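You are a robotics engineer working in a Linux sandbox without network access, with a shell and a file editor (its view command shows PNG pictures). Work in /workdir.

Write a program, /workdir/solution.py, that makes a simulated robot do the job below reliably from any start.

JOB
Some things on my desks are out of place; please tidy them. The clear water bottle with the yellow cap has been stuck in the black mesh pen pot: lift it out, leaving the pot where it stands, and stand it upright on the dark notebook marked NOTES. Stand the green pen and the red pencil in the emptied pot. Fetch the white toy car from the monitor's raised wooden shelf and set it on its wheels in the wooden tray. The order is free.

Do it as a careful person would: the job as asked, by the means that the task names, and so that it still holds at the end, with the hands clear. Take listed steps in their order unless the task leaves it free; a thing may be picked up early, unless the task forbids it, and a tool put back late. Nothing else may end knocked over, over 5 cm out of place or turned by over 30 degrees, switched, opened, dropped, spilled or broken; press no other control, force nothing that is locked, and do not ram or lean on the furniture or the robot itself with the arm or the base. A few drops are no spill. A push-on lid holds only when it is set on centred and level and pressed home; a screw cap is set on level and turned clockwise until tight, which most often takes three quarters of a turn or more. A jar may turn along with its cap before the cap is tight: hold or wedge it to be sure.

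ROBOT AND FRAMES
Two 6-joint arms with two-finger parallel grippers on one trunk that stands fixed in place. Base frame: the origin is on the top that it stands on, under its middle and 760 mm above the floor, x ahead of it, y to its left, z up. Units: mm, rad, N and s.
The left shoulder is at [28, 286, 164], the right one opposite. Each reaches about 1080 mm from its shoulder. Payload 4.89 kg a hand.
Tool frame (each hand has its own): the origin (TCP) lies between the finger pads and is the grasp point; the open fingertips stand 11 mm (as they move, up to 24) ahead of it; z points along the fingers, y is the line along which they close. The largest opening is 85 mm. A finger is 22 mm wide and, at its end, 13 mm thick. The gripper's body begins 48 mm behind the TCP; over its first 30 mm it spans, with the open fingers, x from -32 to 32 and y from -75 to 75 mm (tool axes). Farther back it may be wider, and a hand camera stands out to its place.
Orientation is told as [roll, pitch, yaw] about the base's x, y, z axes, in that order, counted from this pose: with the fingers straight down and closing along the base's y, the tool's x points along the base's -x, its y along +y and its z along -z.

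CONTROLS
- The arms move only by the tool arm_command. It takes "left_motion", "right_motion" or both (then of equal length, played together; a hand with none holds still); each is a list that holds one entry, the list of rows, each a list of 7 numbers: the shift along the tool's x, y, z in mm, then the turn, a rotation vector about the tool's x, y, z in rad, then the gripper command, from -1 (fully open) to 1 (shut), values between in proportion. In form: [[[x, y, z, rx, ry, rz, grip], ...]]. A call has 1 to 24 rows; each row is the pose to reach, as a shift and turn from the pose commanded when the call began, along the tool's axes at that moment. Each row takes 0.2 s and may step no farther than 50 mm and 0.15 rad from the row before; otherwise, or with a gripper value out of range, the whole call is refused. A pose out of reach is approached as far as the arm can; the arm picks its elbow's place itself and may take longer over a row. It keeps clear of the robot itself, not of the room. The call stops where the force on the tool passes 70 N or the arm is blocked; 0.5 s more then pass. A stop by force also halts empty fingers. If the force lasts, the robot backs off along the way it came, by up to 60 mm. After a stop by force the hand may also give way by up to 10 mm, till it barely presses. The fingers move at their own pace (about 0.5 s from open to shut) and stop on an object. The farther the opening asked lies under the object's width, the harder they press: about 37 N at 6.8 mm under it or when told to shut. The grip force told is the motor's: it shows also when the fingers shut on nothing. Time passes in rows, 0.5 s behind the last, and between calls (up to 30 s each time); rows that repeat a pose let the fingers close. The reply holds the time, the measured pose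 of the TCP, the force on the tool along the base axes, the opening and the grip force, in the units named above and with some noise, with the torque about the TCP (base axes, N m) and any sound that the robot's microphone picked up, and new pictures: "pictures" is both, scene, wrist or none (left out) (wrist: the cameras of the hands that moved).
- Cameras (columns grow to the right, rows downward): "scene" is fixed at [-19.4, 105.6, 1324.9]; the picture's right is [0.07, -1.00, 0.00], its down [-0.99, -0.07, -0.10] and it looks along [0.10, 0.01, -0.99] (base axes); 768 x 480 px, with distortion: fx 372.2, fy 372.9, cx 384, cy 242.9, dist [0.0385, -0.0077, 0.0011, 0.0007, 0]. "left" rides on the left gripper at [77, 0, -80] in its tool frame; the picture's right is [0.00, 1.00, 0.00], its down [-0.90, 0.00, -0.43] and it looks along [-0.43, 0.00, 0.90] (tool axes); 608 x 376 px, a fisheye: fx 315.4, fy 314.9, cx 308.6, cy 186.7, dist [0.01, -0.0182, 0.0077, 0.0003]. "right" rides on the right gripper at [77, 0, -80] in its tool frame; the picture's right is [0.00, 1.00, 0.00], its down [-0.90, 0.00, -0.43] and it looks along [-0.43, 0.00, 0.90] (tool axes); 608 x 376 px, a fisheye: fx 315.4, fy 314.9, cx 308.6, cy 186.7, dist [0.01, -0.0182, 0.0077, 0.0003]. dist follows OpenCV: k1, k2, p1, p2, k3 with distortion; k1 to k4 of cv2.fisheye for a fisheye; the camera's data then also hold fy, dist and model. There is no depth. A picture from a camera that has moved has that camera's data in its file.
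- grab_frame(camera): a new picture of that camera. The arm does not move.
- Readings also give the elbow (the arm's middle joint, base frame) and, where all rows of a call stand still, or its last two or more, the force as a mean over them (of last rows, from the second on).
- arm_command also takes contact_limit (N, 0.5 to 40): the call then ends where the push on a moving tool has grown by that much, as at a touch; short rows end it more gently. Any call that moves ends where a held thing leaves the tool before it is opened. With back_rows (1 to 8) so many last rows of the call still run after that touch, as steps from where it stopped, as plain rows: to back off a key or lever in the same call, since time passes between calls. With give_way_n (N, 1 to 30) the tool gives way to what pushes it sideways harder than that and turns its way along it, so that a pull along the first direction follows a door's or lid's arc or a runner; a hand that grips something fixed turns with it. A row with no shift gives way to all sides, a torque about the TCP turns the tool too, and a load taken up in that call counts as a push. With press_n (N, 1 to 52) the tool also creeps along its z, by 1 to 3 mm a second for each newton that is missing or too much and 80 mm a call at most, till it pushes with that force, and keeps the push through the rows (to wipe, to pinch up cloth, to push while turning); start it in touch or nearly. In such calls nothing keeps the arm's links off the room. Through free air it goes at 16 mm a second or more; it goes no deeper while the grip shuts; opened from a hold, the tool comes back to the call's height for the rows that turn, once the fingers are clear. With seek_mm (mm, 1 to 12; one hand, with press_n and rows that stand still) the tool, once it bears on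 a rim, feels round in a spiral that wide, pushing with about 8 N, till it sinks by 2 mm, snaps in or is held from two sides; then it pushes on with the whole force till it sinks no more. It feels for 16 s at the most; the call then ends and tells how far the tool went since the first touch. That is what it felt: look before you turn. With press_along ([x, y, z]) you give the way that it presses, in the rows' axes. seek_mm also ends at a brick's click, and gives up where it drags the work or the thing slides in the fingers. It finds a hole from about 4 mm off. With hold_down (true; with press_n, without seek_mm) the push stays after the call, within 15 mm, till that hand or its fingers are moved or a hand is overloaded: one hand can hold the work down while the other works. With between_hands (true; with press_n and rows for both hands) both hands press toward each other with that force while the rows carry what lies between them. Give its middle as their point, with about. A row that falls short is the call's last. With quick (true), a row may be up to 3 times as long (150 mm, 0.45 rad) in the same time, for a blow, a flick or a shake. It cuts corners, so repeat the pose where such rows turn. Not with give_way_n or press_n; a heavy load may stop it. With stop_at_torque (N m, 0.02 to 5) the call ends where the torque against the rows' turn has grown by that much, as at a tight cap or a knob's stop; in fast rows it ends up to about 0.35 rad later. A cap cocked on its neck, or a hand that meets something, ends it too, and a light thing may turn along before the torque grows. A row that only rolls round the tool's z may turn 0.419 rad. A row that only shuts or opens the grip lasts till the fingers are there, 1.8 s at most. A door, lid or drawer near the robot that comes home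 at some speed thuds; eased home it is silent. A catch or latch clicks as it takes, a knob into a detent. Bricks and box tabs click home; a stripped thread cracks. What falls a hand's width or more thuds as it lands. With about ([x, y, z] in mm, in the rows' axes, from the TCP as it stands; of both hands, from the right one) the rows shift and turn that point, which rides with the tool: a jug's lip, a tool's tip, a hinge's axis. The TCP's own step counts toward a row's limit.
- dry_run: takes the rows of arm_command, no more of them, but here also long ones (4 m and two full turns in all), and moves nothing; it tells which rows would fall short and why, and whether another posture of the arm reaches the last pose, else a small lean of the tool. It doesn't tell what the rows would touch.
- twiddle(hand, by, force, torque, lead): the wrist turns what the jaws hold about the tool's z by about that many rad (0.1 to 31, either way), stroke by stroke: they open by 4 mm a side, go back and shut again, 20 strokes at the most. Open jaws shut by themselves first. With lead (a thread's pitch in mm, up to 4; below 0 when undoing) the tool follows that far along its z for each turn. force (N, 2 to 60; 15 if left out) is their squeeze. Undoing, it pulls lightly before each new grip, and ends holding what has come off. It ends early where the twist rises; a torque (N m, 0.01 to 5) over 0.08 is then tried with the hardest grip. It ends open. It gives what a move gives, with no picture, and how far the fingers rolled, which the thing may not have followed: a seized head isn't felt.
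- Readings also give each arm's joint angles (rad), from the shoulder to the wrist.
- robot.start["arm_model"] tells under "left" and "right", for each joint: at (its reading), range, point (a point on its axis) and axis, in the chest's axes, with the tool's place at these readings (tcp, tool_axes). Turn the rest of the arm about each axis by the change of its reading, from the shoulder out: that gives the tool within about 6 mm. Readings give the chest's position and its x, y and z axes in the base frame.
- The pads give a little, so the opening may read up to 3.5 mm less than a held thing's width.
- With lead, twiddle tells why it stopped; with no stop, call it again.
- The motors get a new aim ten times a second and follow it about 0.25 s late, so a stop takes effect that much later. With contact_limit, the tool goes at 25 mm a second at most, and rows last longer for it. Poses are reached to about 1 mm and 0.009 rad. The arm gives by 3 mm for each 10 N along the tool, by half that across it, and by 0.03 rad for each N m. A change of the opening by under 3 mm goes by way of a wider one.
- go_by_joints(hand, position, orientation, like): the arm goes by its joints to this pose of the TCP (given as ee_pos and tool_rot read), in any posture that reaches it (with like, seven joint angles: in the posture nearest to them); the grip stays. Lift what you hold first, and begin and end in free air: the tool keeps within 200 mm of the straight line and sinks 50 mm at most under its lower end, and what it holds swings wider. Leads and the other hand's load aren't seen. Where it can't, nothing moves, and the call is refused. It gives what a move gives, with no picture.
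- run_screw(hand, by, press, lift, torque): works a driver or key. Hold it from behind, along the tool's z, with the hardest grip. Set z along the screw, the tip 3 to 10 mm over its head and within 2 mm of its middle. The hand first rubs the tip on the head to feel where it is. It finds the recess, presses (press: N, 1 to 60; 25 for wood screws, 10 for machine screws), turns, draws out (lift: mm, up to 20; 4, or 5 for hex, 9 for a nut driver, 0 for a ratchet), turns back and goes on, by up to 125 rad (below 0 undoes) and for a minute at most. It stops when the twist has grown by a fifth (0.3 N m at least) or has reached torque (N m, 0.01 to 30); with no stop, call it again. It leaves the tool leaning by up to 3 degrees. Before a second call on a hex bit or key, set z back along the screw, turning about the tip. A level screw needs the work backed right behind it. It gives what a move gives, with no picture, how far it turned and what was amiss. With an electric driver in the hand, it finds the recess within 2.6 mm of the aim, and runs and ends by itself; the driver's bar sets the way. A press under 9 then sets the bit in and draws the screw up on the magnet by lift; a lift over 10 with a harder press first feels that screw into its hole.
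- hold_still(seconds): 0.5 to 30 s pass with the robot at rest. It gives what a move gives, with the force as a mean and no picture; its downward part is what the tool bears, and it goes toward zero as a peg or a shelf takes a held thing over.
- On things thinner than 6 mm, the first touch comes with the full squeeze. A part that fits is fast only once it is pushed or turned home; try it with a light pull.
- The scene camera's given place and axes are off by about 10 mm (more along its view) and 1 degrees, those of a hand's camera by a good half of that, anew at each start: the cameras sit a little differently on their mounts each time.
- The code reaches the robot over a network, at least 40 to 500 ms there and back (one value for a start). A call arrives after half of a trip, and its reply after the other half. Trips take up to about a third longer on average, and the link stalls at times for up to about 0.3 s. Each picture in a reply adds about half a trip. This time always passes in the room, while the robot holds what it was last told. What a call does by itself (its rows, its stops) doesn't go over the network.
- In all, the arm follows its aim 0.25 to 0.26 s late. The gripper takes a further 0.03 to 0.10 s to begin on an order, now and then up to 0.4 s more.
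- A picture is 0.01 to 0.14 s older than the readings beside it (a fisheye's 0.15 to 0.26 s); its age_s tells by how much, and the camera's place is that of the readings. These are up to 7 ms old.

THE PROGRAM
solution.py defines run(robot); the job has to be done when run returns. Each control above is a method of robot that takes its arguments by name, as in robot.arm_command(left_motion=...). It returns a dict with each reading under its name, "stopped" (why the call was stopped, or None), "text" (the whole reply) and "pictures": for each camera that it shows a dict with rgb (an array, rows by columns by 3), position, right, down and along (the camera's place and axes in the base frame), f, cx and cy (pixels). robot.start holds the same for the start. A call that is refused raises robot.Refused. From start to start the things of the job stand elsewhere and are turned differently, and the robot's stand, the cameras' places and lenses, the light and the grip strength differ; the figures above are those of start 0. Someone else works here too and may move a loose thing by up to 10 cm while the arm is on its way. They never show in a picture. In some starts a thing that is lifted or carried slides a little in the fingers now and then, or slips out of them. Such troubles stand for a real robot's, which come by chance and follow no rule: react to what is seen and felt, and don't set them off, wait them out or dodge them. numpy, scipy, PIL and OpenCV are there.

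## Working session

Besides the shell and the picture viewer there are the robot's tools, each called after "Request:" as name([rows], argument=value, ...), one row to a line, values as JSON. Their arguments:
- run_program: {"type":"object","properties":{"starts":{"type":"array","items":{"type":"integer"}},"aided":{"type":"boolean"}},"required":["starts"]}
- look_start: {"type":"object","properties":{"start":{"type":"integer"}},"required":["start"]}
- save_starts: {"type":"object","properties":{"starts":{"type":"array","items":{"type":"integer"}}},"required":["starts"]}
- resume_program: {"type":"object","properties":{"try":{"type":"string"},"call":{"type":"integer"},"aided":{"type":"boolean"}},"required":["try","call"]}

Start 0 reads:
time_s: 0.0
left_ee_pos: [601.7, 153.7, 313.5]
left_tool_rot: [0.0, 0.0, 0.0]
left_force: [-0.5, -0.6, -0.9]
left_moment: [-0.01, 0.0, 0.02]
left_finger_gap: 85.2
left_finger_force: 0.0
left_joint angles: [0.232, 0.23, 0.0, 1.396, 1.627, 1.571, 0.232]
left_elbow: [149.3, 389.8, 578.5]
right_ee_pos: [661.9, -304.8, 304.8]
right_tool_rot: [0.0, 0.0, 0.0]
right_force: [-0.4, 0.4, 0.8]
right_moment: [-0.01, 0.01, 0.0]
right_finger_gap: 84.9
right_finger_force: 0.1
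right_joint angles: [-0.031, 0.255, 0.0, 1.389, 1.644, 1.571, -0.031]
right_elbow: [167.2, -416.4, 574.3]
chest position: [0.1, -0.1, 164.2]
chest axes: [[1.0, 0.0, 0.0], [0.0, 1.0, 0.0], [0.0, 0.0, 1.0]]
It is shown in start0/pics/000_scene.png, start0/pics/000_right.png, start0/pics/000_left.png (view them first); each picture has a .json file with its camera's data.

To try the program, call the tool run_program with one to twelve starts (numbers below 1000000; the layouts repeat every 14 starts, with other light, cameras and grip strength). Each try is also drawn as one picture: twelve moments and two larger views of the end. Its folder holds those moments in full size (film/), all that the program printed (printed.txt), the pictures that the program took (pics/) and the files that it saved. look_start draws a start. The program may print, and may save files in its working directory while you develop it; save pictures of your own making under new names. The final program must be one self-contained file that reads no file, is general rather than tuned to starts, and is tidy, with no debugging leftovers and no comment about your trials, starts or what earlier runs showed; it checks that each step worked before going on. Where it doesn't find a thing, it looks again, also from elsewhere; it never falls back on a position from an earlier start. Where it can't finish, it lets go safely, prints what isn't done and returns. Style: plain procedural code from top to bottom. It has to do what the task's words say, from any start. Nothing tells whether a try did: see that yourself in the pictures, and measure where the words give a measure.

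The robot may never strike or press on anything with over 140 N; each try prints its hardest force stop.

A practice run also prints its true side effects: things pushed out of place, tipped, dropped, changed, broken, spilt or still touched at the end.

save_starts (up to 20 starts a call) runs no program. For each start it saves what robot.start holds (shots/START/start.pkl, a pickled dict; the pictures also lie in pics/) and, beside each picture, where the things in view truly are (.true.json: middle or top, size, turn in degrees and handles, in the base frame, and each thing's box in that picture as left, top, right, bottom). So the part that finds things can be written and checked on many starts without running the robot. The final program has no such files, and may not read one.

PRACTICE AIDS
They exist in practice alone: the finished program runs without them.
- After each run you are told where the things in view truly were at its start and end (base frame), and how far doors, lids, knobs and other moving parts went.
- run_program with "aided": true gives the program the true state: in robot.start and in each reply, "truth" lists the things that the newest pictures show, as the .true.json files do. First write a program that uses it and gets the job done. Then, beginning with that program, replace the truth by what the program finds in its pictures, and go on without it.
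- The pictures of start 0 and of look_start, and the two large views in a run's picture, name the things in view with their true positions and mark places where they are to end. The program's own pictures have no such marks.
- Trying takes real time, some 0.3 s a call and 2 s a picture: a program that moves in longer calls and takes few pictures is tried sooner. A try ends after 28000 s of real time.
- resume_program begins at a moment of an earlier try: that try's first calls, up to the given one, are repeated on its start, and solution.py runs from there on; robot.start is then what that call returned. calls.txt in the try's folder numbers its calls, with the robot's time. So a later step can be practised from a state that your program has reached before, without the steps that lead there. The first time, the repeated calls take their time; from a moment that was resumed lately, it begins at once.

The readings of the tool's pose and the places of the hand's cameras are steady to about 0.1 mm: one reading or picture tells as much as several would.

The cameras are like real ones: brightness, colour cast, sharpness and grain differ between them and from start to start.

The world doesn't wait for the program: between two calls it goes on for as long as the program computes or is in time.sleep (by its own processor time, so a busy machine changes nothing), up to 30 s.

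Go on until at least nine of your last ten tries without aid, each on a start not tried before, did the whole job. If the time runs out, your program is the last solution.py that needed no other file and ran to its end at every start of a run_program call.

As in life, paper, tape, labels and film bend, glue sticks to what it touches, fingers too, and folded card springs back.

```bash
cd /workdir; ls -laR . | head -50; cat start0/pics/*.json; nproc; free -g; python3 -c "import cv2, scipy, numpy; print(cv2.__version__, scipy.__version__, numpy.__version__)"; pip list 2>/dev/null
```

```text
.:
total 16
drwxr-xr-x  4 agent agent 4096 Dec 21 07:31 .
drwxr-xr-x 22 root  root  4096 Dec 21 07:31 ..
drwxr-xr-x  2 agent agent 4096 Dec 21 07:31 pics
drwxr-xr-x  3 agent agent 4096 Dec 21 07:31 start0

./pics:
total 8
drwxr-xr-x 2 agent agent 4096 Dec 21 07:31 .
drwxr-xr-x 4 agent agent 4096 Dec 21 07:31 ..

./start0:
total 12
drwxr-xr-x 3 agent agent 4096 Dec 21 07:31 .
drwxr-xr-x 4 agent agent 4096 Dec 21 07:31 ..
drwxr-xr-x 2 agent agent 4096 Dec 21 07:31 pics

./start0/pics:
total 1172
drwxr-xr-x 2 agent agent   4096 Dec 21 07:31 .
drwxr-xr-x 3 agent agent   4096 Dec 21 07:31 ..
-rw-r--r-- 1 agent agent    264 Jan  1  1970 000_left.json
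-rw-r--r-- 1 agent agent 316565 Jan  1  1970 000_left.png
-rw-r--r-- 1 agent agent    269 Jan  1  1970 000_right.json
-rw-r--r-- 1 agent agent 297200 Jan  1  1970 000_right.png
-rw-r--r-- 1 agent agent    273 Jan  1  1970 000_scene.json
-rw-r--r-- 1 agent agent 557467 Jan  1  1970 000_scene.png
{"position": [524.8, 153.4, 393.5], "right": [-0.0, 1.0, -0.001], "down": [0.9028, 0.0005, 0.4301], "along": [0.4301, -0.0009, -0.9028], "f": 315.4, "cx": 308.6, "cy": 186.7, "fy": 314.9, "dist": [0.01, -0.0182, 0.0077, 0.0003], "model": "fisheye", "age_s": 0.231}{"position": [586.2, -304.8, 385.5], "right": [-0.0004, 1.0, -0.0008], "down": [0.9028, 0.0008, 0.4301], "along": [0.4301, -0.0005, -0.9028], "f": 315.4, "cx": 308.6, "cy": 186.7, "fy": 314.9, "dist": [0.01, -0.0182, 0.0077, 0.0003], "model": "fisheye", "age_s": 0.202}{"position": [-19.4, 105.6, 1324.9], "right": [0.072, -0.9974, 0.0], "down": [-0.9923, -0.0717, -0.1006], "along": [0.1003, 0.0072, -0.9949], "f": 372.2, "cx": 384.0, "cy": 242.9, "fy": 372.9, "dist": [0.0385, -0.0077, 0.0011, 0.0007, 0], "model": "radial", "age_s": 0.092}2
               total        used        free      shared  buff/cache   available
Mem:               3           0           3           0           0           3
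Swap:              0           0           0
4.12.0 1.16.1 2.3.5
```

View /workdir/start0/pics/000_scene.png

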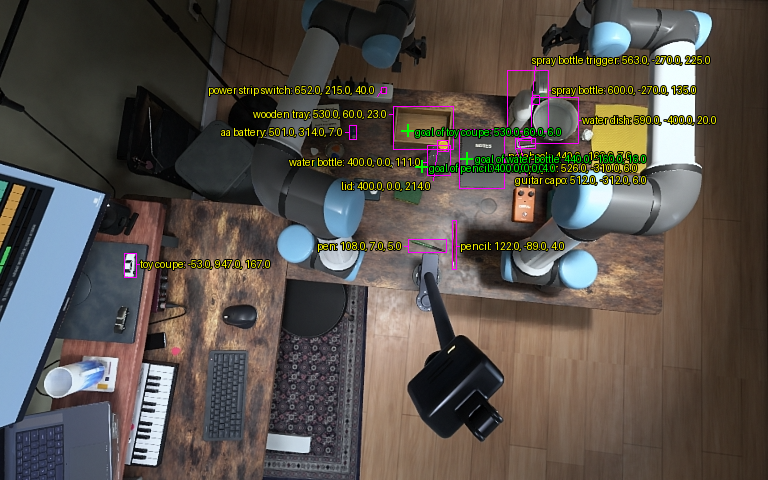

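View /workdir/start0/pics/000_right.png

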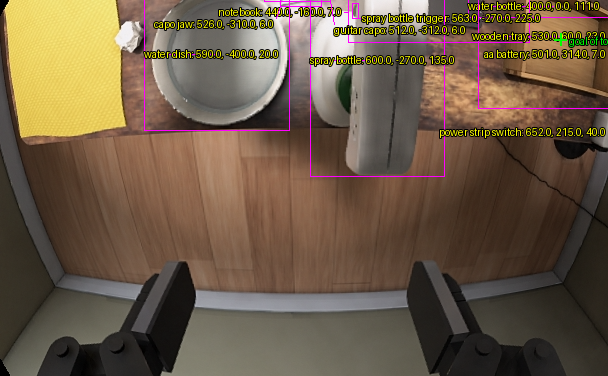

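View /workdir/start0/pics/000_left.png

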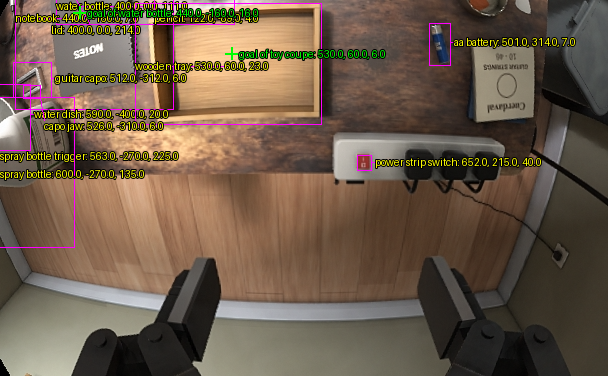

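Request:
save_starts(starts=[0,1,2,3,4,5,6,7,8,9,10,11,12,13,14,15,16,17,18,19])

```text
shots/0: start.pkl, pics/000_scene.true.json, pics/000_right.true.json, pics/000_left.true.json
start 1: the simulator could not run this start; take another
shots/2: start.pkl, pics/000_scene.true.json, pics/000_right.true.json, pics/000_left.true.json
shots/3: start.pkl, pics/000_scene.true.json, pics/000_right.true.json, pics/000_left.true.json
shots/4: start.pkl, pics/000_scene.true.json, pics/000_right.true.json, pics/000_left.true.json
shots/5: start.pkl, pics/000_scene.true.json, pics/000_right.true.json, pics/000_left.true.json
shots/6: start.pkl, pics/000_scene.true.json, pics/000_right.true.json, pics/000_left.true.json
shots/7: start.pkl, pics/000_scene.true.json, pics/000_right.true.json, pics/000_left.true.json
shots/8: start.pkl, pics/000_scene.true.json, pics/000_right.true.json, pics/000_left.true.json
shots/9: start.pkl, pics/000_scene.true.json, pics/000_right.true.json, pics/000_left.true.json
shots/10: start.pkl, pics/000_scene.true.json, pics/000_right.true.json, pics/000_left.true.json
shots/11: start.pkl, pics/000_scene.true.json, pics/000_right.true.json, pics/000_left.true.json
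shots/12: start.pkl, pics/000_scene.true.json, pics/000_right.true.json, pics/000_left.true.json
shots/13: start.pkl, pics/000_scene.true.json, pics/000_right.true.json, pics/000_left.true.json
shots/14: start.pkl, pics/000_scene.true.json, pics/000_right.true.json, pics/000_left.true.json
shots/15: start.pkl, pics/000_scene.true.json, pics/000_right.true.json, pics/000_left.true.json
shots/16: start.pkl, pics/000_scene.true.json, pics/000_right.true.json, pics/000_left.true.json
shots/17: start.pkl, pics/000_scene.true.json, pics/000_right.true.json, pics/000_left.true.json
shots/18: start.pkl, pics/000_scene.true.json, pics/000_right.true.json, pics/000_left.true.json
shots/19: start.pkl, pics/000_scene.true.json, pics/000_right.true.json, pics/000_left.true.json
```

```bash
cd /workdir; ls -R shots/0; cat shots/0/pics/000_scene.true.json; python3 -c "
import pickle
d=pickle.load(open('shots/0/start.pkl','rb'))
for k,v in d.items():
    if k=='pictures':
        for c,p in v.items():
            print(c,{a:(b if a!='rgb' else b.shape) for a,b in p.items()})
    else: print(k,v)
"
```

```text
shots/0:
pics
start.pkl

shots/0/pics:
000_left.json
000_left.png
000_left.true.json
000_right.json
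000_right.png
000_right.true.json
000_scene.json
000_scene.png
000_scene.true.json
{"time_s": 0.0, "things": [{"name": "water bottle", "centre": [400.0, 0.0, 111.0], "size": [64.0, 64.0, 213.0], "yaw": 0.0, "tilt": 0, "foot_top_z": [4.0, 217.0], "box": [427, 145, 450, 175]}, {"name": "notebook", "centre": [440.0, -160.0, 7.0], "size": [155.0, 210.0, 13.0], "yaw": -88.0, "tilt": 0, "foot_top_z": [0.0, 13.0], "box": [459, 129, 504, 188]}, {"name": "pen", "centre": [108.0, 7.0, 5.0], "size": [142.0, 12.0, 10.0], "yaw": -103.0, "tilt": 0, "foot_top_z": [0.0, 10.0], "box": [408, 239, 446, 252]}, {"name": "pen pot", "top": [400.0, 0.0, 4.0], "size": [55.0, 55.0], "yaw": 0.0}, {"name": "pencil", "centre": [122.0, -89.0, 4.0], "size": [172.0, 8.0, 8.0], "yaw": 1.0, "tilt": 0, "foot_top_z": [0.0, 8.0], "box": [452, 220, 456, 269]}, {"name": "toy coupe", "centre": [-53.0, 947.0, 167.0], "size": [74.0, 27.0, 17.0], "yaw": 4.0, "tilt": 0, "foot_top_z": [159.0, 176.0], "box": [124, 253, 136, 277]}, {"name": "wooden tray", "top": [530.0, 60.0, 6.0], "size": [180.0, 110.0], "yaw": 90.0}, {"name": "spray bottle trigger", "centre": [563.0, -270.0, 225.0], "handles": [[556.0, -270.0, 220.0]], "moves": "turns", "axis": [0.0, -1.0, 0.0], "pivot": [567.0, -270.0, 248.0], "now": -0.0, "shut_open": [0.0, 20.0], "box": [532, 95, 539, 104]}, {"name": "spray bottle", "centre": [600.0, -270.0, 135.0], "size": [111.0, 58.0, 270.0], "yaw": 0.0, "tilt": 0, "foot_top_z": [0.0, 270.0], "box": [507, 70, 548, 131]}, {"name": "lid", "centre": [400.0, 0.0, 214.0], "size": [32.0, 32.0, 13.0], "yaw": 0.0, "tilt": 0, "foot_top_z": [208.0, 221.0], "box": [437, 140, 448, 151]}, {"name": "power strip switch", "centre": [652.0, 215.0, 40.0], "handles": [[645.0, 215.0, 41.0]], "moves": "turns", "axis": [0.0, -1.0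, 0.0], "pivot": [652.0, 215.0, 38.0], "now": 12.0, "shut_open": [-12.0, 12.0], "box": [381, 87, 386, 93]}, {"name": "water dish", "centre": [590.0, -400.0, 20.0], "size": [156.0, 152.0, 41.0], "yaw": 0.0, "tilt": 0, "foot_top_z": [0.0, 41.0], "box": [531, 97, 578, 143]}, {"name": "wooden tray", "centre": [530.0, 60.0, 23.0], "size": [200.0, 130.0, 45.0], "yaw": 90.0, "tilt": 0, "foot_top_z": [0.0, 45.0], "box": [393, 106, 453, 149]}, {"name": "capo jaw", "centre": [526.0, -310.0, 6.0], "moves": "turns", "axis": [0.0, 0.0, 1.0], "pivot": [523.0, -283.0, 6.0], "now": -0.0, "shut_open": [0.0, 25.0], "box": [518, 136, 531, 140]}, {"name": "guitar capo", "centre": [512.0, -312.0, 6.0], "size": [66.0, 39.0, 12.0], "yaw": 100.0, "tilt": 0, "foot_top_z": [0.0, 12.0], "box": [515, 138, 535, 148]}, {"name": "aa battery", "centre": [501.0, 314.0, 7.0], "size": [50.0, 14.0, 15.0], "yaw": 20.0, "tilt": 13, "foot_top_z": [-2.0, 16.0], "box": [349, 125, 356, 139]}]}stopped None
text time_s: 0.0
left_ee_pos: [601.7, 153.7, 313.5]
left_tool_rot: [0.0, 0.0, 0.0]
left_force: [-0.5, -0.6, -0.9]
left_moment: [-0.01, 0.0, 0.02]
left_finger_gap: 85.2
left_finger_force: 0.0
left_joint angles: [0.232, 0.23, 0.0, 1.396, 1.627, 1.571, 0.232]
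left_elbow: [149.3, 389.8, 578.5]
right_ee_pos: [661.9, -304.8, 304.8]
right_tool_rot: [0.0, 0.0, 0.0]
right_force: [-0.4, 0.4, 0.8]
right_moment: [-0.01, 0.01, 0.0]
right_finger_gap: 84.9
right_finger_force: 0.1
right_joint angles: [-0.031, 0.255, 0.0, 1.389, 1.644, 1.571, -0.031]
right_elbow: [167.2, -416.4, 574.3]
chest position: [0.1, -0.1, 164.2]
chest axes: [[1.0, 0.0, 0.0], [0.0, 1.0, 0.0], [0.0, 0.0, 1.0]]
time_s 0.0
left_ee_pos [601.7, 153.7, 313.5]
left_tool_rot [0.0, 0.0, 0.0]
left_force [-0.5, -0.6, -0.9]
left_moment [-0.01, 0.0, 0.02]
left_finger_gap 85.2
left_finger_force 0.0
left_joint angles [0.232, 0.23, 0.0, 1.396, 1.627, 1.571, 0.232]
left_elbow [149.3, 389.8, 578.5]
right_ee_pos [661.9, -304.8, 304.8]
right_tool_rot [0.0, 0.0, 0.0]
right_force [-0.4, 0.4, 0.8]
right_moment [-0.01, 0.01, 0.0]
right_finger_gap 84.9
right_finger_force 0.1
right_joint angles [-0.031, 0.255, 0.0, 1.389, 1.644, 1.571, -0.031]
right_elbow [167.2, -416.4, 574.3]
chest position [0.1, -0.1, 164.2]
chest axes [[1.0, 0.0, 0.0], [0.0, 1.0, 0.0], [0.0, 0.0, 1.0]]
scene {'position': array([ -19.4,  105.6, 1324.9]), 'right': array([ 0.072 , -0.9974,  0.    ]), 'down': array([-0.9923, -0.0717, -0.1006]), 'along': array([ 0.1003,  0.0072, -0.9949]), 'f': 372.2, 'cx': 384.0, 'cy': 242.9, 'fy': 372.9, 'dist': array([ 0.0385, -0.0077,  0.0011,  0.0007,  0.    ]), 'model': 'radial', 'age_s': 0.092, 'rgb': (480, 768, 3)}
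right {'position': array([ 586.2, -304.8,  385.5]), 'right': array([-4.e-04,  1.e+00, -8.e-04]), 'down': array([9.028e-01, 8.000e-04, 4.301e-01]), 'along': array([ 4.301e-01, -5.000e-04, -9.028e-01]), 'f': 315.4, 'cx': 308.6, 'cy': 186.7, 'fy': 314.9, 'dist': array([ 0.01  , -0.0182,  0.0077,  0.0003]), 'model': 'fisheye', 'age_s': 0.202, 'rgb': (376, 608, 3)}
left {'position': array([524.8, 153.4, 393.5]), 'right': array([-0.   ,  1.   , -0.001]), 'down': array([9.028e-01, 5.000e-04, 4.301e-01]), 'along': array([ 4.301e-01, -9.000e-04, -9.028e-01]), 'f': 315.4, 'cx': 308.6, 'cy': 186.7, 'fy': 314.9, 'dist': array([ 0.01  , -0.0182,  0.0077,  0.0003]), 'model': 'fisheye', 'age_s': 0.231, 'rgb': (376, 608, 3)}
arm_model {'left': {'at': [0.23265, 0.23003, 0.0, 1.39696, 1.62717, 1.5708, 0.23283], 'range': [[-2.96706, 2.96706], [-1.65806, 1.95477], [0.0, 0.0], [0.03491, 2.86234], [-1.15192, 4.76475], [-2.96706, 2.96706], [-3.05433, 3.05433]], 'point': [[60.0, 420.0, 0.0], [28.2, 285.7, 0.0], [28.2, 285.7, 0.0], [152.7, 390.8, 413.8], [533.5, 300.6, 391.8], [504.2, 177.0, 391.8], [601.5, 153.9, 291.8]], 'axis': [[0.0, 0.0, -1.0], [0.2306, 0.973, 0.0], [0.0, 0.0, 0.0], [0.2306, 0.973, 0.0], [-0.2306, -0.973, 0.0], [0.973, -0.2306, 0.0001], [-0.0001, 0.0001, 1.0]], 'slides': [False, False, False, False, False, False, False], 'tcp': [601.6, 153.9, 149.7], 'tool_axes': [[-1.0, 0.0, -0.0001], [0.0, 1.0, -0.0001], [0.0001, -0.0001, -1.0]]}, 'right': {'at': [-0.03124, 0.25517, 0.0, 1.38858, 1.64375, 1.57097, -0.03124], 'range': [[-2.96706, 2.96706], [-1.65806, 1.95477], [0.0, 0.0], [0.03491, 2.86234], [-1.15192, 4.76475], [-2.96706, 2.96706], [-3.05433, 3.05433]], 'point': [[60.0, -420.0, 0.0], [64.3, -282.1, 0.0], [64.3, -282.1, 0.0], [167.4, -416.4, 411.3], [558.2, -428.6, 382.7],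 [562.2, -301.6, 382.7], [662.1, -304.8, 282.7]], 'axis': [[0.0, 0.0, 1.0], [0.0313, 0.9995, 0.0], [0.0, 0.0, 0.0], [0.0313, 0.9995, 0.0], [-0.0313, -0.9995, 0.0], [-0.9995, 0.0313, -0.0001], [0.0001, -0.0001, -1.0]], 'slides': [False, False, False, False, False, False, False], 'tcp': [662.1, -304.8, 140.7], 'tool_axes': [[-1.0, 0.0, -0.0001], [0.0, 1.0, -0.0001], [0.0001, -0.0001, -1.0]]}}
```

```bash
cd /workdir; python3 -c "
import json,glob,pickle
for s in range(20):
    try: d=json.load(open(f'shots/{s}/pics/000_scene.true.json'))
    except: continue
    p=pickle.load(open(f'shots/{s}/start.pkl','rb'))
    print('== start',s, p['left_ee_pos'],p['left_tool_rot'],p['right_ee_pos'],p['right_tool_rot'],p['chest position'], p['chest axes'][0], p['pictures']['scene']['position'],p['pictures']['scene']['along'],p['pictures']['scene']['right'],p['pictures']['scene']['f'])
    for t in d['things']:
        if t['name'] in ('water bottle','notebook','pen','pencil','pen pot','toy coupe','wooden tray','spray bottle') and ('centre' in t or t['name']=='pen pot'):
            print('  ',t['name'],t.get('centre',t.get('top')),t['size'],t['yaw'],t.get('tilt'))
    print('   others',[ (t['name'],t.get('centre')) for t in d['things'] if t['name'] not in ('water bottle','notebook','pen','pencil','pen pot','toy coupe','wooden tray','spray bottle','lid','spray bottle trigger','capo jaw')])
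"
```

```text
== start 0 [601.7, 153.7, 313.5] [0.0, 0.0, 0.0] [661.9, -304.8, 304.8] [0.0, 0.0, 0.0] [0.1, -0.1, 164.2] [1.0, 0.0, 0.0] [ -19.4  105.6 1324.9] [ 0.1003  0.0072 -0.9949] [ 0.072  -0.9974  0.    ] 372.2
   water bottle [400.0, 0.0, 111.0] [64.0, 64.0, 213.0] 0.0 0
   notebook [440.0, -160.0, 7.0] [155.0, 210.0, 13.0] -88.0 0
   pen [108.0, 7.0, 5.0] [142.0, 12.0, 10.0] -103.0 0
   pen pot [400.0, 0.0, 4.0] [55.0, 55.0] 0.0 None
   pencil [122.0, -89.0, 4.0] [172.0, 8.0, 8.0] 1.0 0
   toy coupe [-53.0, 947.0, 167.0] [74.0, 27.0, 17.0] 4.0 0
   spray bottle [600.0, -270.0, 135.0] [111.0, 58.0, 270.0] 0.0 0
   wooden tray [530.0, 60.0, 23.0] [200.0, 130.0, 45.0] 90.0 0
   others [('power strip switch', [652.0, 215.0, 40.0]), ('water dish', [590.0, -400.0, 20.0]), ('guitar capo', [512.0, -312.0, 6.0]), ('aa battery', [501.0, 314.0, 7.0])]
== start 2 [536.9, 163.1, 272.6] [0.0, 0.0, 0.0] [614.3, -403.6, 360.2] [-0.002, 0.0, 0.0] [-0.2, 0.1, 164.1] [1.0, 0.0, 0.0] [-117.9  156.3 1359.7] [ 0.2466  0.0509 -0.9678] [ 0.2023 -0.9793  0.    ] 470.5
   water bottle [400.0, 0.0, 111.0] [64.0, 64.0, 213.0] 0.0 0
   notebook [550.0, -141.0, 7.0] [155.0, 210.0, 13.0] -89.0 0
   pen [69.0, -188.0, 5.0] [142.0, 12.0, 10.0] 172.0 0
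   pen pot [400.0, 0.0, 4.0] [55.0, 55.0] 0.0 None
   pencil [133.0, 77.0, 4.0] [172.0, 8.0, 8.0] -138.0 0
   toy coupe [-53.0, 947.0, 167.0] [74.0, 27.0, 17.0] 4.0 0
   wooden tray [530.0, 60.0, 23.0] [200.0, 130.0, 45.0] 90.0 0
   spray bottle [600.0, -270.0, 135.0] [111.0, 58.0, 270.0] 0.0 0
   pen pot [400.0, 0.0, 49.0] [80.0, 80.0, 98.0] 0.0 0
   others [('power strip switch', [652.0, 215.0, 40.0]), ('harmonica', [400.0, 200.0, 11.0]), ('aa battery', [501.0, 314.0, 7.0]), ('water dish', [590.0, -400.0, 20.0])]
== start 3 [552.1, 98.7, 286.9] [0.0, 0.0, 0.0] [578.1, -432.4, 274.5] [0.0, 0.0, 0.0] [-0.0, -0.1, 164.1] [1.0, 0.0, 0.0] [-231.3  259.5 1302.8] [ 0.3775  0.0261 -0.9256] [ 0.0689 -0.9976  0.    ] 497.6
   water bottle [400.0, 0.0, 111.0] [64.0, 64.0, 213.0] 0.0 0
   notebook [440.0, -160.0, 7.0] [155.0, 210.0, 13.0] -88.0 0
   pen [162.0, -219.0, 5.0] [142.0, 12.0, 10.0] 34.0 0
   pen pot [400.0, 0.0, 4.0] [55.0, 55.0] 0.0 None
   pencil [154.0, 33.0, 4.0] [172.0, 8.0, 8.0] 66.0 0
   toy coupe [-53.0, 947.0, 167.0] [74.0, 27.0, 17.0] 4.0 0
   spray bottle [600.0, -270.0, 135.0] [111.0, 58.0, 270.0] 0.0 0
   wooden tray [530.0, 60.0, 23.0] [200.0, 130.0, 45.0] 90.0 0
   pen pot [400.0, 0.0, 49.0] [80.0, 80.0, 98.0] 0.0 0
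   others [('water dish', [590.0, -400.0, 20.0]), ('crumpled paper ball', [549.0, -520.0, 16.0]), ('power strip switch', [652.0, 215.0, 40.0])]
== start 4 [649.0, 299.1, 290.8] [0.0, 0.0, 0.0] [550.0, -110.8, 316.6] [0.0, 0.0, 0.0] [-0.2, 0.1, 163.9] [1.0, 0.0, 0.0] [  97.5 -557.9 1329. ] [ 0.0994  0.5559 -0.8253] [ 0.9844 -0.176   0.    ] 561.2
   water bottle [350.0, 50.0, 111.0] [64.0, 64.0, 213.0] 0.0 0
   notebook [390.0, -110.0, 7.0] [155.0, 210.0, 13.0] -88.0 0
   pen [112.0, 219.0, 5.0] [142.0, 12.0, 10.0] -50.0 0
   pen pot [350.0, 50.0, 4.0] [55.0, 55.0] 0.0 None
   pencil [120.0, -111.0, 4.0] [172.0, 8.0, 8.0] 132.0 0
   toy coupe [-103.0, 997.0, 167.0] [74.0, 27.0, 17.0] 4.0 0
   spray bottle [550.0, -220.0, 135.0] [111.0, 58.0, 270.0] 0.0 0
   others [('power strip switch', [602.0, 265.0, 40.0]), ('aa battery', [451.0, 364.0, 7.0]), ('guitar capo', [462.0, -262.0, 6.0]), ('guitar string box', [491.0, 468.0, 12.0]), ('bass string box', [495.0, 468.0, 4.0])]
== start 5 [628.6, 199.3, 291.9] [0.0, 0.0, 0.0] [595.2, -392.4, 334.8] [-0.002, 0.0, 0.0] [0.1, -0.1, 164.0] [1.0, 0.0, 0.0] [ 140.9  -13.  1359.3] [ 0.1123  0.1793 -0.9774] [ 0.8476 -0.5307  0.    ] 427.6
   water bottle [350.0, 0.0, 111.0] [64.0, 64.0, 213.0] 0.0 0
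   notebook [390.0, -160.0, 7.0] [155.0, 210.0, 13.0] -88.0 0
   pen [135.0, 45.0, 5.0] [142.0, 12.0, 10.0] -91.0 0
   pen pot [350.0, 0.0, 4.0] [55.0, 55.0] 0.0 None
   pencil [207.0, -116.0, 4.0] [172.0, 8.0, 8.0] 82.0 0
   toy coupe [-103.0, 947.0, 167.0] [74.0, 27.0, 17.0] 4.0 0
   spray bottle [550.0, -270.0, 135.0] [111.0, 58.0, 270.0] 0.0 0
   wooden tray [480.0, 60.0, 23.0] [200.0, 130.0, 45.0] 90.0 0
   others [('power strip switch', [602.0, 215.0, 40.0]), ('water dish', [540.0, -400.0, 20.0]), ('aa battery', [451.0, 314.0, 7.0]), ('crumpled paper ball', [499.0, -520.0, 16.0])]
== start 6 [552.0, 100.5, 257.7] [0.0, 0.0, 0.0] [584.7, -307.9, 358.6] [0.0, 0.0, 0.0] [-0.1, -0.1, 164.1] [1.0, 0.0, 0.0] [1.3000e+00 8.4600e+01 1.3363e+03] [ 0.1065 -0.0041 -0.9943] [-0.0388 -0.9992  0.    ] 392.4
   water bottle [400.0, 0.0, 111.0] [64.0, 64.0, 213.0] 0.0 0
   notebook [440.0, -160.0, 7.0] [155.0, 210.0, 13.0] -88.0 0
   pen [220.0, -5.0, 5.0] [142.0, 12.0, 10.0] 171.0 0
   pen pot [400.0, 0.0, 4.0] [55.0, 55.0] 0.0 None
   pencil [78.0, -143.0, 4.0] [172.0, 8.0, 8.0] 137.0 0
   toy coupe [-53.0, 947.0, 167.0] [74.0, 27.0, 17.0] 4.0 0
   wooden tray [530.0, 60.0, 23.0] [200.0, 130.0, 45.0] 90.0 0
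   spray bottle [600.0, -270.0, 135.0] [111.0, 58.0, 270.0] 0.0 0
   pen pot [400.0, 0.0, 49.0] [80.0, 80.0, 98.0] 0.0 0
   others [('power strip switch', [652.0, 215.0, 40.0]), ('harmonica', [400.0, 200.0, 11.0]), ('aa battery', [501.0, 314.0, 7.0]), ('sponge', [290.0, 90.0, 16.0])]
== start 7 [518.4, 215.0, 343.9] [0.0, 0.0, 0.0] [504.8, -244.2, 330.1] [0.002, 0.0, 0.0] [0.1, -0.0, 163.8] [1.0, 0.0, 0.0] [  11.6  -38.5 1211. ] [ 0.2078  0.2275 -0.9513] [ 0.7385 -0.6743  0.    ] 406.4
   water bottle [400.0, 0.0, 111.0] [64.0, 64.0, 213.0] 0.0 0
   notebook [440.0, -160.0, 7.0] [155.0, 210.0, 13.0] -88.0 0
   pen [101.0, 114.0, 5.0] [142.0, 12.0, 10.0] 46.0 0
   pencil [192.0, -90.0, 4.0] [172.0, 8.0, 8.0] -136.0 0
   toy coupe [-53.0, 947.0, 167.0] [74.0, 27.0, 17.0] 4.0 0
   spray bottle [600.0, -270.0, 135.0] [111.0, 58.0, 270.0] 0.0 0
   others [('guitar capo', [512.0, -312.0, 6.0]), ('power strip switch', [652.0, 215.0, 40.0]), ('drive gain knob', [316.0, -298.0, 43.0]), ('aa battery', [501.0, 314.0, 7.0]), ('harmonica', [400.0, 200.0, 11.0]), ('drive tone knob', [316.0, -332.0, 43.0])]
== start 8 [537.1, 162.6, 337.7] [0.0, 0.0, 0.0] [441.2, -176.0, 272.1] [0.0, -0.002, 0.0] [-0.1, -0.0, 164.1] [1.0, 0.0, 0.0] [  58.8   33.1 1224. ] [ 0.0968  0.205  -0.974 ] [ 0.9043 -0.4269  0.    ] 401.3
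   water bottle [350.0, 0.0, 111.0] [64.0, 64.0, 213.0] 0.0 0
   notebook [390.0, -160.0, 7.0] [155.0, 210.0, 13.0] -88.0 0
   pen [61.0, 133.0, 5.0] [142.0, 12.0, 10.0] 17.0 0
   pencil [219.0, -89.0, 4.0] [172.0, 8.0, 8.0] 91.0 0
   toy coupe [-103.0, 947.0, 167.0] [74.0, 27.0, 17.0] 4.0 0
   spray bottle [550.0, -270.0, 135.0] [111.0, 58.0, 270.0] 0.0 0
   pen pot [350.0, 0.0, 49.0] [80.0, 80.0, 98.0] 0.0 0
   others [('guitar capo', [462.0, -312.0, 6.0]), ('power strip switch', [602.0, 215.0, 40.0]), ('drive gain knob', [266.0, -298.0, 43.0]), ('patch lead plug', [299.0, -331.0, 18.0]), ('drive tone knob', [266.0, -332.0, 43.0])]
== start 9 [549.8, 112.7, 267.3] [0.0, 0.0, 0.0] [639.8, -382.8, 341.7] [-0.002, 0.0, 0.0] [0.0, 0.2, 163.9] [1.0, 0.0, 0.0] [ -98.2  188.4 1364.3] [ 0.211   0.0372 -0.9768] [ 0.1737 -0.9848  0.    ] 483.2
   water bottle [400.0, 0.0, 111.0] [64.0, 64.0, 213.0] 0.0 0
   notebook [440.0, -160.0, 7.0] [155.0, 210.0, 13.0] -88.0 0
   pen [98.0, 39.0, 5.0] [142.0, 12.0, 10.0] 92.0 0
   pen pot [400.0, 0.0, 4.0] [55.0, 55.0] 0.0 None
   pencil [292.0, -161.0, 4.0] [172.0, 8.0, 8.0] 105.0 0
   toy coupe [-53.0, 947.0, 167.0] [74.0, 27.0, 17.0] 4.0 0
   wooden tray [530.0, 60.0, 23.0] [200.0, 130.0, 45.0] 90.0 0
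   spray bottle [600.0, -270.0, 135.0] [111.0, 58.0, 270.0] 0.0 0
   pen pot [400.0, 0.0, 49.0] [80.0, 80.0, 98.0] 0.0 0
   others [('power strip switch', [652.0, 215.0, 40.0]), ('harmonica', [400.0, 200.0, 11.0]), ('aa battery', [501.0, 314.0, 7.0]), ('water dish', [590.0, -400.0, 20.0])]
== start 10 [551.1, 105.7, 289.5] [0.0, 0.0, 0.0] [480.1, -290.2, 354.8] [0.0, 0.0, 0.0] [0.2, -0.1, 163.9] [1.0, 0.0, 0.0] [ 115.4  233.1 1309.5] [ 0.1177  0.052  -0.9917] [ 0.4039 -0.9148  0.    ] 462.0
   water bottle [400.0, 0.0, 111.0] [64.0, 64.0, 213.0] 0.0 0
   notebook [440.0, -160.0, 7.0] [155.0, 210.0, 13.0] -88.0 0
   pen [109.0, -22.0, 5.0] [142.0, 12.0, 10.0] 115.0 0
   pen pot [400.0, 0.0, 4.0] [55.0, 55.0] 0.0 None
   pencil [249.0, -132.0, 4.0] [172.0, 8.0, 8.0] 94.0 0
   toy coupe [-53.0, 947.0, 167.0] [74.0, 27.0, 17.0] 4.0 0
   wooden tray [530.0, 60.0, 23.0] [200.0, 130.0, 45.0] 90.0 0
   spray bottle [600.0, -270.0, 135.0] [111.0, 58.0, 270.0] 0.0 0
   pen pot [400.0, 0.0, 49.0] [80.0, 80.0, 98.0] 0.0 0
   others [('power strip switch', [652.0, 215.0, 40.0]), ('harmonica', [400.0, 200.0, 11.0]), ('guitar capo', [512.0, -312.0, 6.0]), ('drive gain knob', [316.0, -298.0, 43.0])]
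== start 11 [650.7, 230.1, 288.6] [0.0, -0.002, 0.0] [649.6, -306.8, 271.9] [0.0, 0.0, 0.0] [0.2, -0.2, 163.9] [1.0, 0.0, 0.0] [  54.2   70.9 1312.6] [ 0.1551  0.0684 -0.9855] [ 0.4036 -0.9149  0.    ] 407.0
   water bottle [400.0, 0.0, 111.0] [64.0, 64.0, 213.0] 0.0 0
   notebook [440.0, -160.0, 7.0] [155.0, 210.0, 13.0] -88.0 0
   pen [260.0, -50.0, 5.0] [142.0, 12.0, 10.0] 96.0 0
   pen pot [400.0, 0.0, 4.0] [55.0, 55.0] 0.0 None
   pencil [152.0, -84.0, 4.0] [172.0, 8.0, 8.0] 145.0 0
   toy coupe [-53.0, 947.0, 167.0] [74.0, 27.0, 17.0] 4.0 0
   spray bottle [600.0, -270.0, 135.0] [111.0, 58.0, 270.0] 0.0 0
   wooden tray [530.0, 60.0, 23.0] [200.0, 130.0, 45.0] 90.0 0
   others [('power strip switch', [652.0, 215.0, 40.0]), ('water dish', [590.0, -400.0, 20.0]), ('guitar capo', [512.0, -312.0, 6.0]), ('aa battery', [501.0, 314.0, 7.0]), ('crumpled paper ball', [549.0, -520.0, 16.0])]
== start 12 [532.4, 176.5, 292.6] [0.0, 0.0, 0.0] [580.9, -195.2, 262.9] [0.0, 0.0, 0.0] [-0.1, 0.1, 164.0] [1.0, 0.0, 0.0] [  -8.7  252.9 1297.6] [ 0.0816  0.0265 -0.9963] [ 0.3094 -0.9509  0.    ] 457.8
   water bottle [350.0, 50.0, 111.0] [64.0, 64.0, 213.0] 0.0 0
   notebook [390.0, -110.0, 7.0] [155.0, 210.0, 13.0] -88.0 0
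   pen [245.0, -20.0, 5.0] [142.0, 12.0, 10.0] 98.0 0
   pen pot [350.0, 50.0, 4.0] [55.0, 55.0] 0.0 None
   pencil [125.0, -9.0, 4.0] [172.0, 8.0, 8.0] 111.0 0
   toy coupe [-103.0, 997.0, 167.0] [74.0, 27.0, 17.0] 4.0 0
   spray bottle [550.0, -218.0, 135.0] [111.0, 58.0, 270.0] 1.0 1
   wooden tray [480.0, 110.0, 23.0] [200.0, 130.0, 45.0] 90.0 0
   pen pot [350.0, 50.0, 49.0] [80.0, 80.0, 98.0] 0.0 0
   others [('power strip switch', [602.0, 265.0, 40.0]), ('guitar capo', [462.0, -262.0, 6.0]), ('water dish', [540.0, -350.0, 20.0])]
== start 13 [563.0, 235.4, 297.2] [0.0, 0.0, 0.0] [511.1, -231.4, 345.1] [0.0, 0.0, 0.0] [-0.0, 0.0, 163.9] [1.0, 0.0, 0.0] [ 533.9  146.8 1239.4] [-0.3429  0.0444 -0.9383] [0.1283 0.9917 0.    ] 450.9
   water bottle [400.0, 0.0, 111.0] [64.0, 64.0, 213.0] 0.0 0
   notebook [416.0, -140.0, 7.0] [155.0, 210.0, 13.0] -87.0 0
   pen [79.0, -139.0, 5.0] [142.0, 12.0, 10.0] 87.0 0
   pen pot [400.0, 0.0, 4.0] [55.0, 55.0] 0.0 None
   pencil [165.0, 97.0, 4.0] [172.0, 8.0, 8.0] -98.0 0
   toy coupe [-53.0, 947.0, 167.0] [74.0, 27.0, 17.0] 4.0 0
   spray bottle [600.0, -270.0, 135.0] [111.0, 58.0, 270.0] 0.0 0
   wooden tray [530.0, 60.0, 23.0] [200.0, 130.0, 45.0] 90.0 0
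   others [('power strip switch', [652.0, 215.0, 40.0]), ('aa battery', [501.0, 314.0, 7.0]), ('harmonica', [400.0, 200.0, 11.0]), ('guitar string box', [541.0, 418.0, 12.0]), ('bass string box', [545.0, 418.0, 4.0])]
== start 14 [602.4, 169.2, 283.9] [0.0, 0.0, 0.0] [575.2, -287.5, 250.3] [0.0, 0.0, 0.0] [-0.1, 0.1, 164.2] [1.0, 0.0, 0.0] [ 617.5   74.4 1238.7] [-0.3511  0.1312 -0.9271] [0.3501 0.9367 0.    ] 476.5
   water bottle [400.0, 0.0, 111.0] [64.0, 64.0, 213.0] 0.0 0
   notebook [440.0, -160.0, 7.0] [155.0, 210.0, 13.0] -88.0 0
   pen [108.0, 7.0, 5.0] [142.0, 12.0, 10.0] -103.0 0
   pen pot [400.0, 0.0, 4.0] [55.0, 55.0] 0.0 None
   pencil [122.0, -89.0, 4.0] [172.0, 8.0, 8.0] 1.0 0
   toy coupe [-53.0, 947.0, 167.0] [74.0, 27.0, 17.0] 4.0 0
   spray bottle [600.0, -277.0, 135.0] [111.0, 58.0, 270.0] 0.0 1
   wooden tray [530.0, 60.0, 23.0] [200.0, 130.0, 45.0] 90.0 0
   others [('power strip switch', [652.0, 215.0, 40.0]), ('guitar capo', [512.0, -312.0, 6.0]), ('water dish', [590.0, -400.0, 20.0]), ('patch lead', [408.0, -375.0, 11.0])]
== start 15 [543.2, 139.5, 326.7] [0.0, 0.0, 0.0] [591.9, -334.0, 286.8] [0.0, 0.0, 0.0] [0.1, -0.1, 164.1] [1.0, 0.0, 0.0] [ -54.8   47.  1305.9] [ 0.1836  0.0597 -0.9812] [ 0.3091 -0.951   0.    ] 404.4
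   water bottle [400.0, 0.0, 111.0] [64.0, 64.0, 213.0] 0.0 0
   notebook [440.0, -160.0, 7.0] [155.0, 210.0, 13.0] -88.0 0
   pen [115.0, 47.0, 5.0] [142.0, 12.0, 10.0] 63.0 0
   pen pot [400.0, 0.0, 4.0] [55.0, 55.0] 0.0 None
   pencil [132.0, -109.0, 4.0] [172.0, 8.0, 8.0] 16.0 0
   toy coupe [-53.0, 947.0, 167.0] [74.0, 27.0, 17.0] 4.0 0
   spray bottle [600.0, -270.0, 135.0] [111.0, 58.0, 270.0] 0.0 0
   wooden tray [530.0, 60.0, 23.0] [200.0, 130.0, 45.0] 90.0 0
   others [('water dish', [590.0, -400.0, 20.0]), ('guitar capo', [512.0, -312.0, 6.0]), ('power strip switch', [652.0, 215.0, 40.0]), ('crumpled paper ball', [549.0, -520.0, 16.0])]
== start 16 [541.9, 145.4, 277.0] [0.0, 0.0, 0.0] [631.1, -404.7, 260.5] [-0.002, 0.0, 0.0] [0.1, 0.1, 163.8] [1.0, 0.0, 0.0] [ 141.   113.1 1397.5] [ 0.0344 -0.0329 -0.9989] [-0.6911 -0.7227  0.    ] 276.1
   water bottle [400.0, 0.0, 111.0] [64.0, 64.0, 213.0] 0.0 0
   notebook [550.0, -141.0, 7.0] [155.0, 210.0, 13.0] -89.0 0
   pen [69.0, -188.0, 5.0] [142.0, 12.0, 10.0] 172.0 0
   pen pot [400.0, 0.0, 4.0] [55.0, 55.0] 0.0 None
   pencil [133.0, 77.0, 4.0] [172.0, 8.0, 8.0] -138.0 0
   toy coupe [-53.0, 947.0, 167.0] [74.0, 27.0, 17.0] 4.0 0
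   spray bottle [600.0, -270.0, 135.0] [111.0, 58.0, 270.0] 0.0 0
   wooden tray [530.0, 60.0, 23.0] [200.0, 130.0, 45.0] 90.0 0
   others [('water dish', [590.0, -400.0, 20.0]), ('power strip switch', [652.0, 215.0, 40.0]), ('crumpled paper ball', [549.0, -520.0, 16.0]), ('guitar capo', [512.0, -312.0, 6.0])]
== start 17 [555.3, 78.6, 334.9] [0.0, 0.0, 0.0] [574.6, -335.0, 336.9] [0.0, 0.0, 0.0] [0.2, 0.2, 164.0] [1.0, 0.0, 0.0] [  29.4  -95.3 1270.8] [ 0.2388  0.2385 -0.9413] [ 0.7066 -0.7076  0.    ] 320.3
   water bottle [400.0, 0.0, 111.0] [64.0, 64.0, 213.0] 0.0 0
   notebook [440.0, -160.0, 7.0] [155.0, 210.0, 13.0] -88.0 0
   pen [162.0, -219.0, 5.0] [142.0, 12.0, 10.0] 34.0 0
   pen pot [400.0, 0.0, 4.0] [55.0, 55.0] 0.0 None
   pencil [154.0, 33.0, 4.0] [172.0, 8.0, 8.0] 66.0 0
   toy coupe [-53.0, 947.0, 167.0] [74.0, 27.0, 17.0] 4.0 0
   spray bottle [600.0, -270.0, 135.0] [111.0, 58.0, 270.0] 0.0 0
   wooden tray [530.0, 60.0, 23.0] [200.0, 130.0, 45.0] 90.0 0
   pen pot [400.0, 0.0, 49.0] [80.0, 80.0, 98.0] 0.0 0
   others [('water dish', [590.0, -400.0, 20.0]), ('power strip switch', [652.0, 215.0, 40.0]), ('guitar capo', [512.0, -312.0, 6.0])]
== start 18 [664.3, 354.1, 301.9] [0.0, 0.0, 0.0] [547.3, -123.1, 329.1] [0.0, 0.0, 0.0] [0.0, -0.0, 164.1] [1.0, 0.0, 0.0] [ 518.1 -703.   400.5] [-0.3176  0.8917 -0.3224] [0.942  0.3355 0.    ] 641.3
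   water bottle [350.0, 50.0, 111.0] [64.0, 64.0, 213.0] 0.0 0
   notebook [390.0, -110.0, 7.0] [155.0, 210.0, 13.0] -88.0 0
   pen [112.0, 219.0, 5.0] [142.0, 12.0, 10.0] -50.0 0
   pen pot [350.0, 50.0, 4.0] [55.0, 55.0] 0.0 None
   pencil [120.0, -111.0, 4.0] [172.0, 8.0, 8.0] 132.0 0
   toy coupe [-103.0, 997.0, 167.0] [74.0, 27.0, 17.0] 4.0 0
   spray bottle [550.0, -220.0, 135.0] [111.0, 58.0, 270.0] 0.0 0
   others [('power strip switch', [602.0, 265.0, 40.0]), ('guitar string box', [491.0, 468.0, 12.0]), ('bass string box', [495.0, 468.0, 4.0]), ('guitar capo', [462.0, -262.0, 6.0]), ('aa battery', [451.0, 364.0, 7.0])]
== start 19 [534.6, 171.3, 315.7] [0.0, 0.0, 0.0] [595.4, -280.3, 281.6] [0.0, 0.0, 0.0] [0.1, -0.1, 163.9] [1.0, 0.0, 0.0] [  95.6  321.2 1344.5] [ 0.1174  0.0115 -0.993 ] [ 0.0976 -0.9952  0.    ] 518.0
   water bottle [350.0, 0.0, 111.0] [64.0, 64.0, 213.0] 0.0 0
   notebook [390.0, -160.0, 7.0] [155.0, 210.0, 13.0] -88.0 0
   pen [135.0, 45.0, 5.0] [142.0, 12.0, 10.0] -91.0 0
   pen pot [350.0, 0.0, 4.0] [55.0, 55.0] 0.0 None
   pencil [207.0, -116.0, 4.0] [172.0, 8.0, 8.0] 82.0 0
   toy coupe [-103.0, 947.0, 167.0] [74.0, 27.0, 17.0] 4.0 0
   spray bottle [550.0, -271.0, 135.0] [111.0, 58.0, 270.0] 1.0 0
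   wooden tray [480.0, 60.0, 23.0] [200.0, 130.0, 45.0] 90.0 0
   others [('power strip switch', [602.0, 215.0, 40.0]), ('water dish', [540.0, -400.0, 20.0]), ('guitar capo', [462.0, -312.0, 6.0]), ('aa battery', [451.0, 314.0, 7.0])]
```

```bash
cd /workdir; mkdir -p dev; python3 -c "
import cv2,numpy as np
ims=[cv2.imread(f'shots/{s}/pics/000_scene.png') for s in [0,2,3,4,5,6,7,8,9,10,11,12,13,14,15,16,17,18,19]]
for k in range(0,16,4):
    a=ims[k:k+4]
    cv2.imwrite(f'dev/m{k//4}.png',np.vstack([np.hstack(a[:2]),np.hstack(a[2:])]))
cv2.imwrite('dev/s0big.png',cv2.resize(ims[0],None,fx=2.4,fy=2.4,interpolation=cv2.INTER_CUBIC))
"
```

```text
(no output)
```

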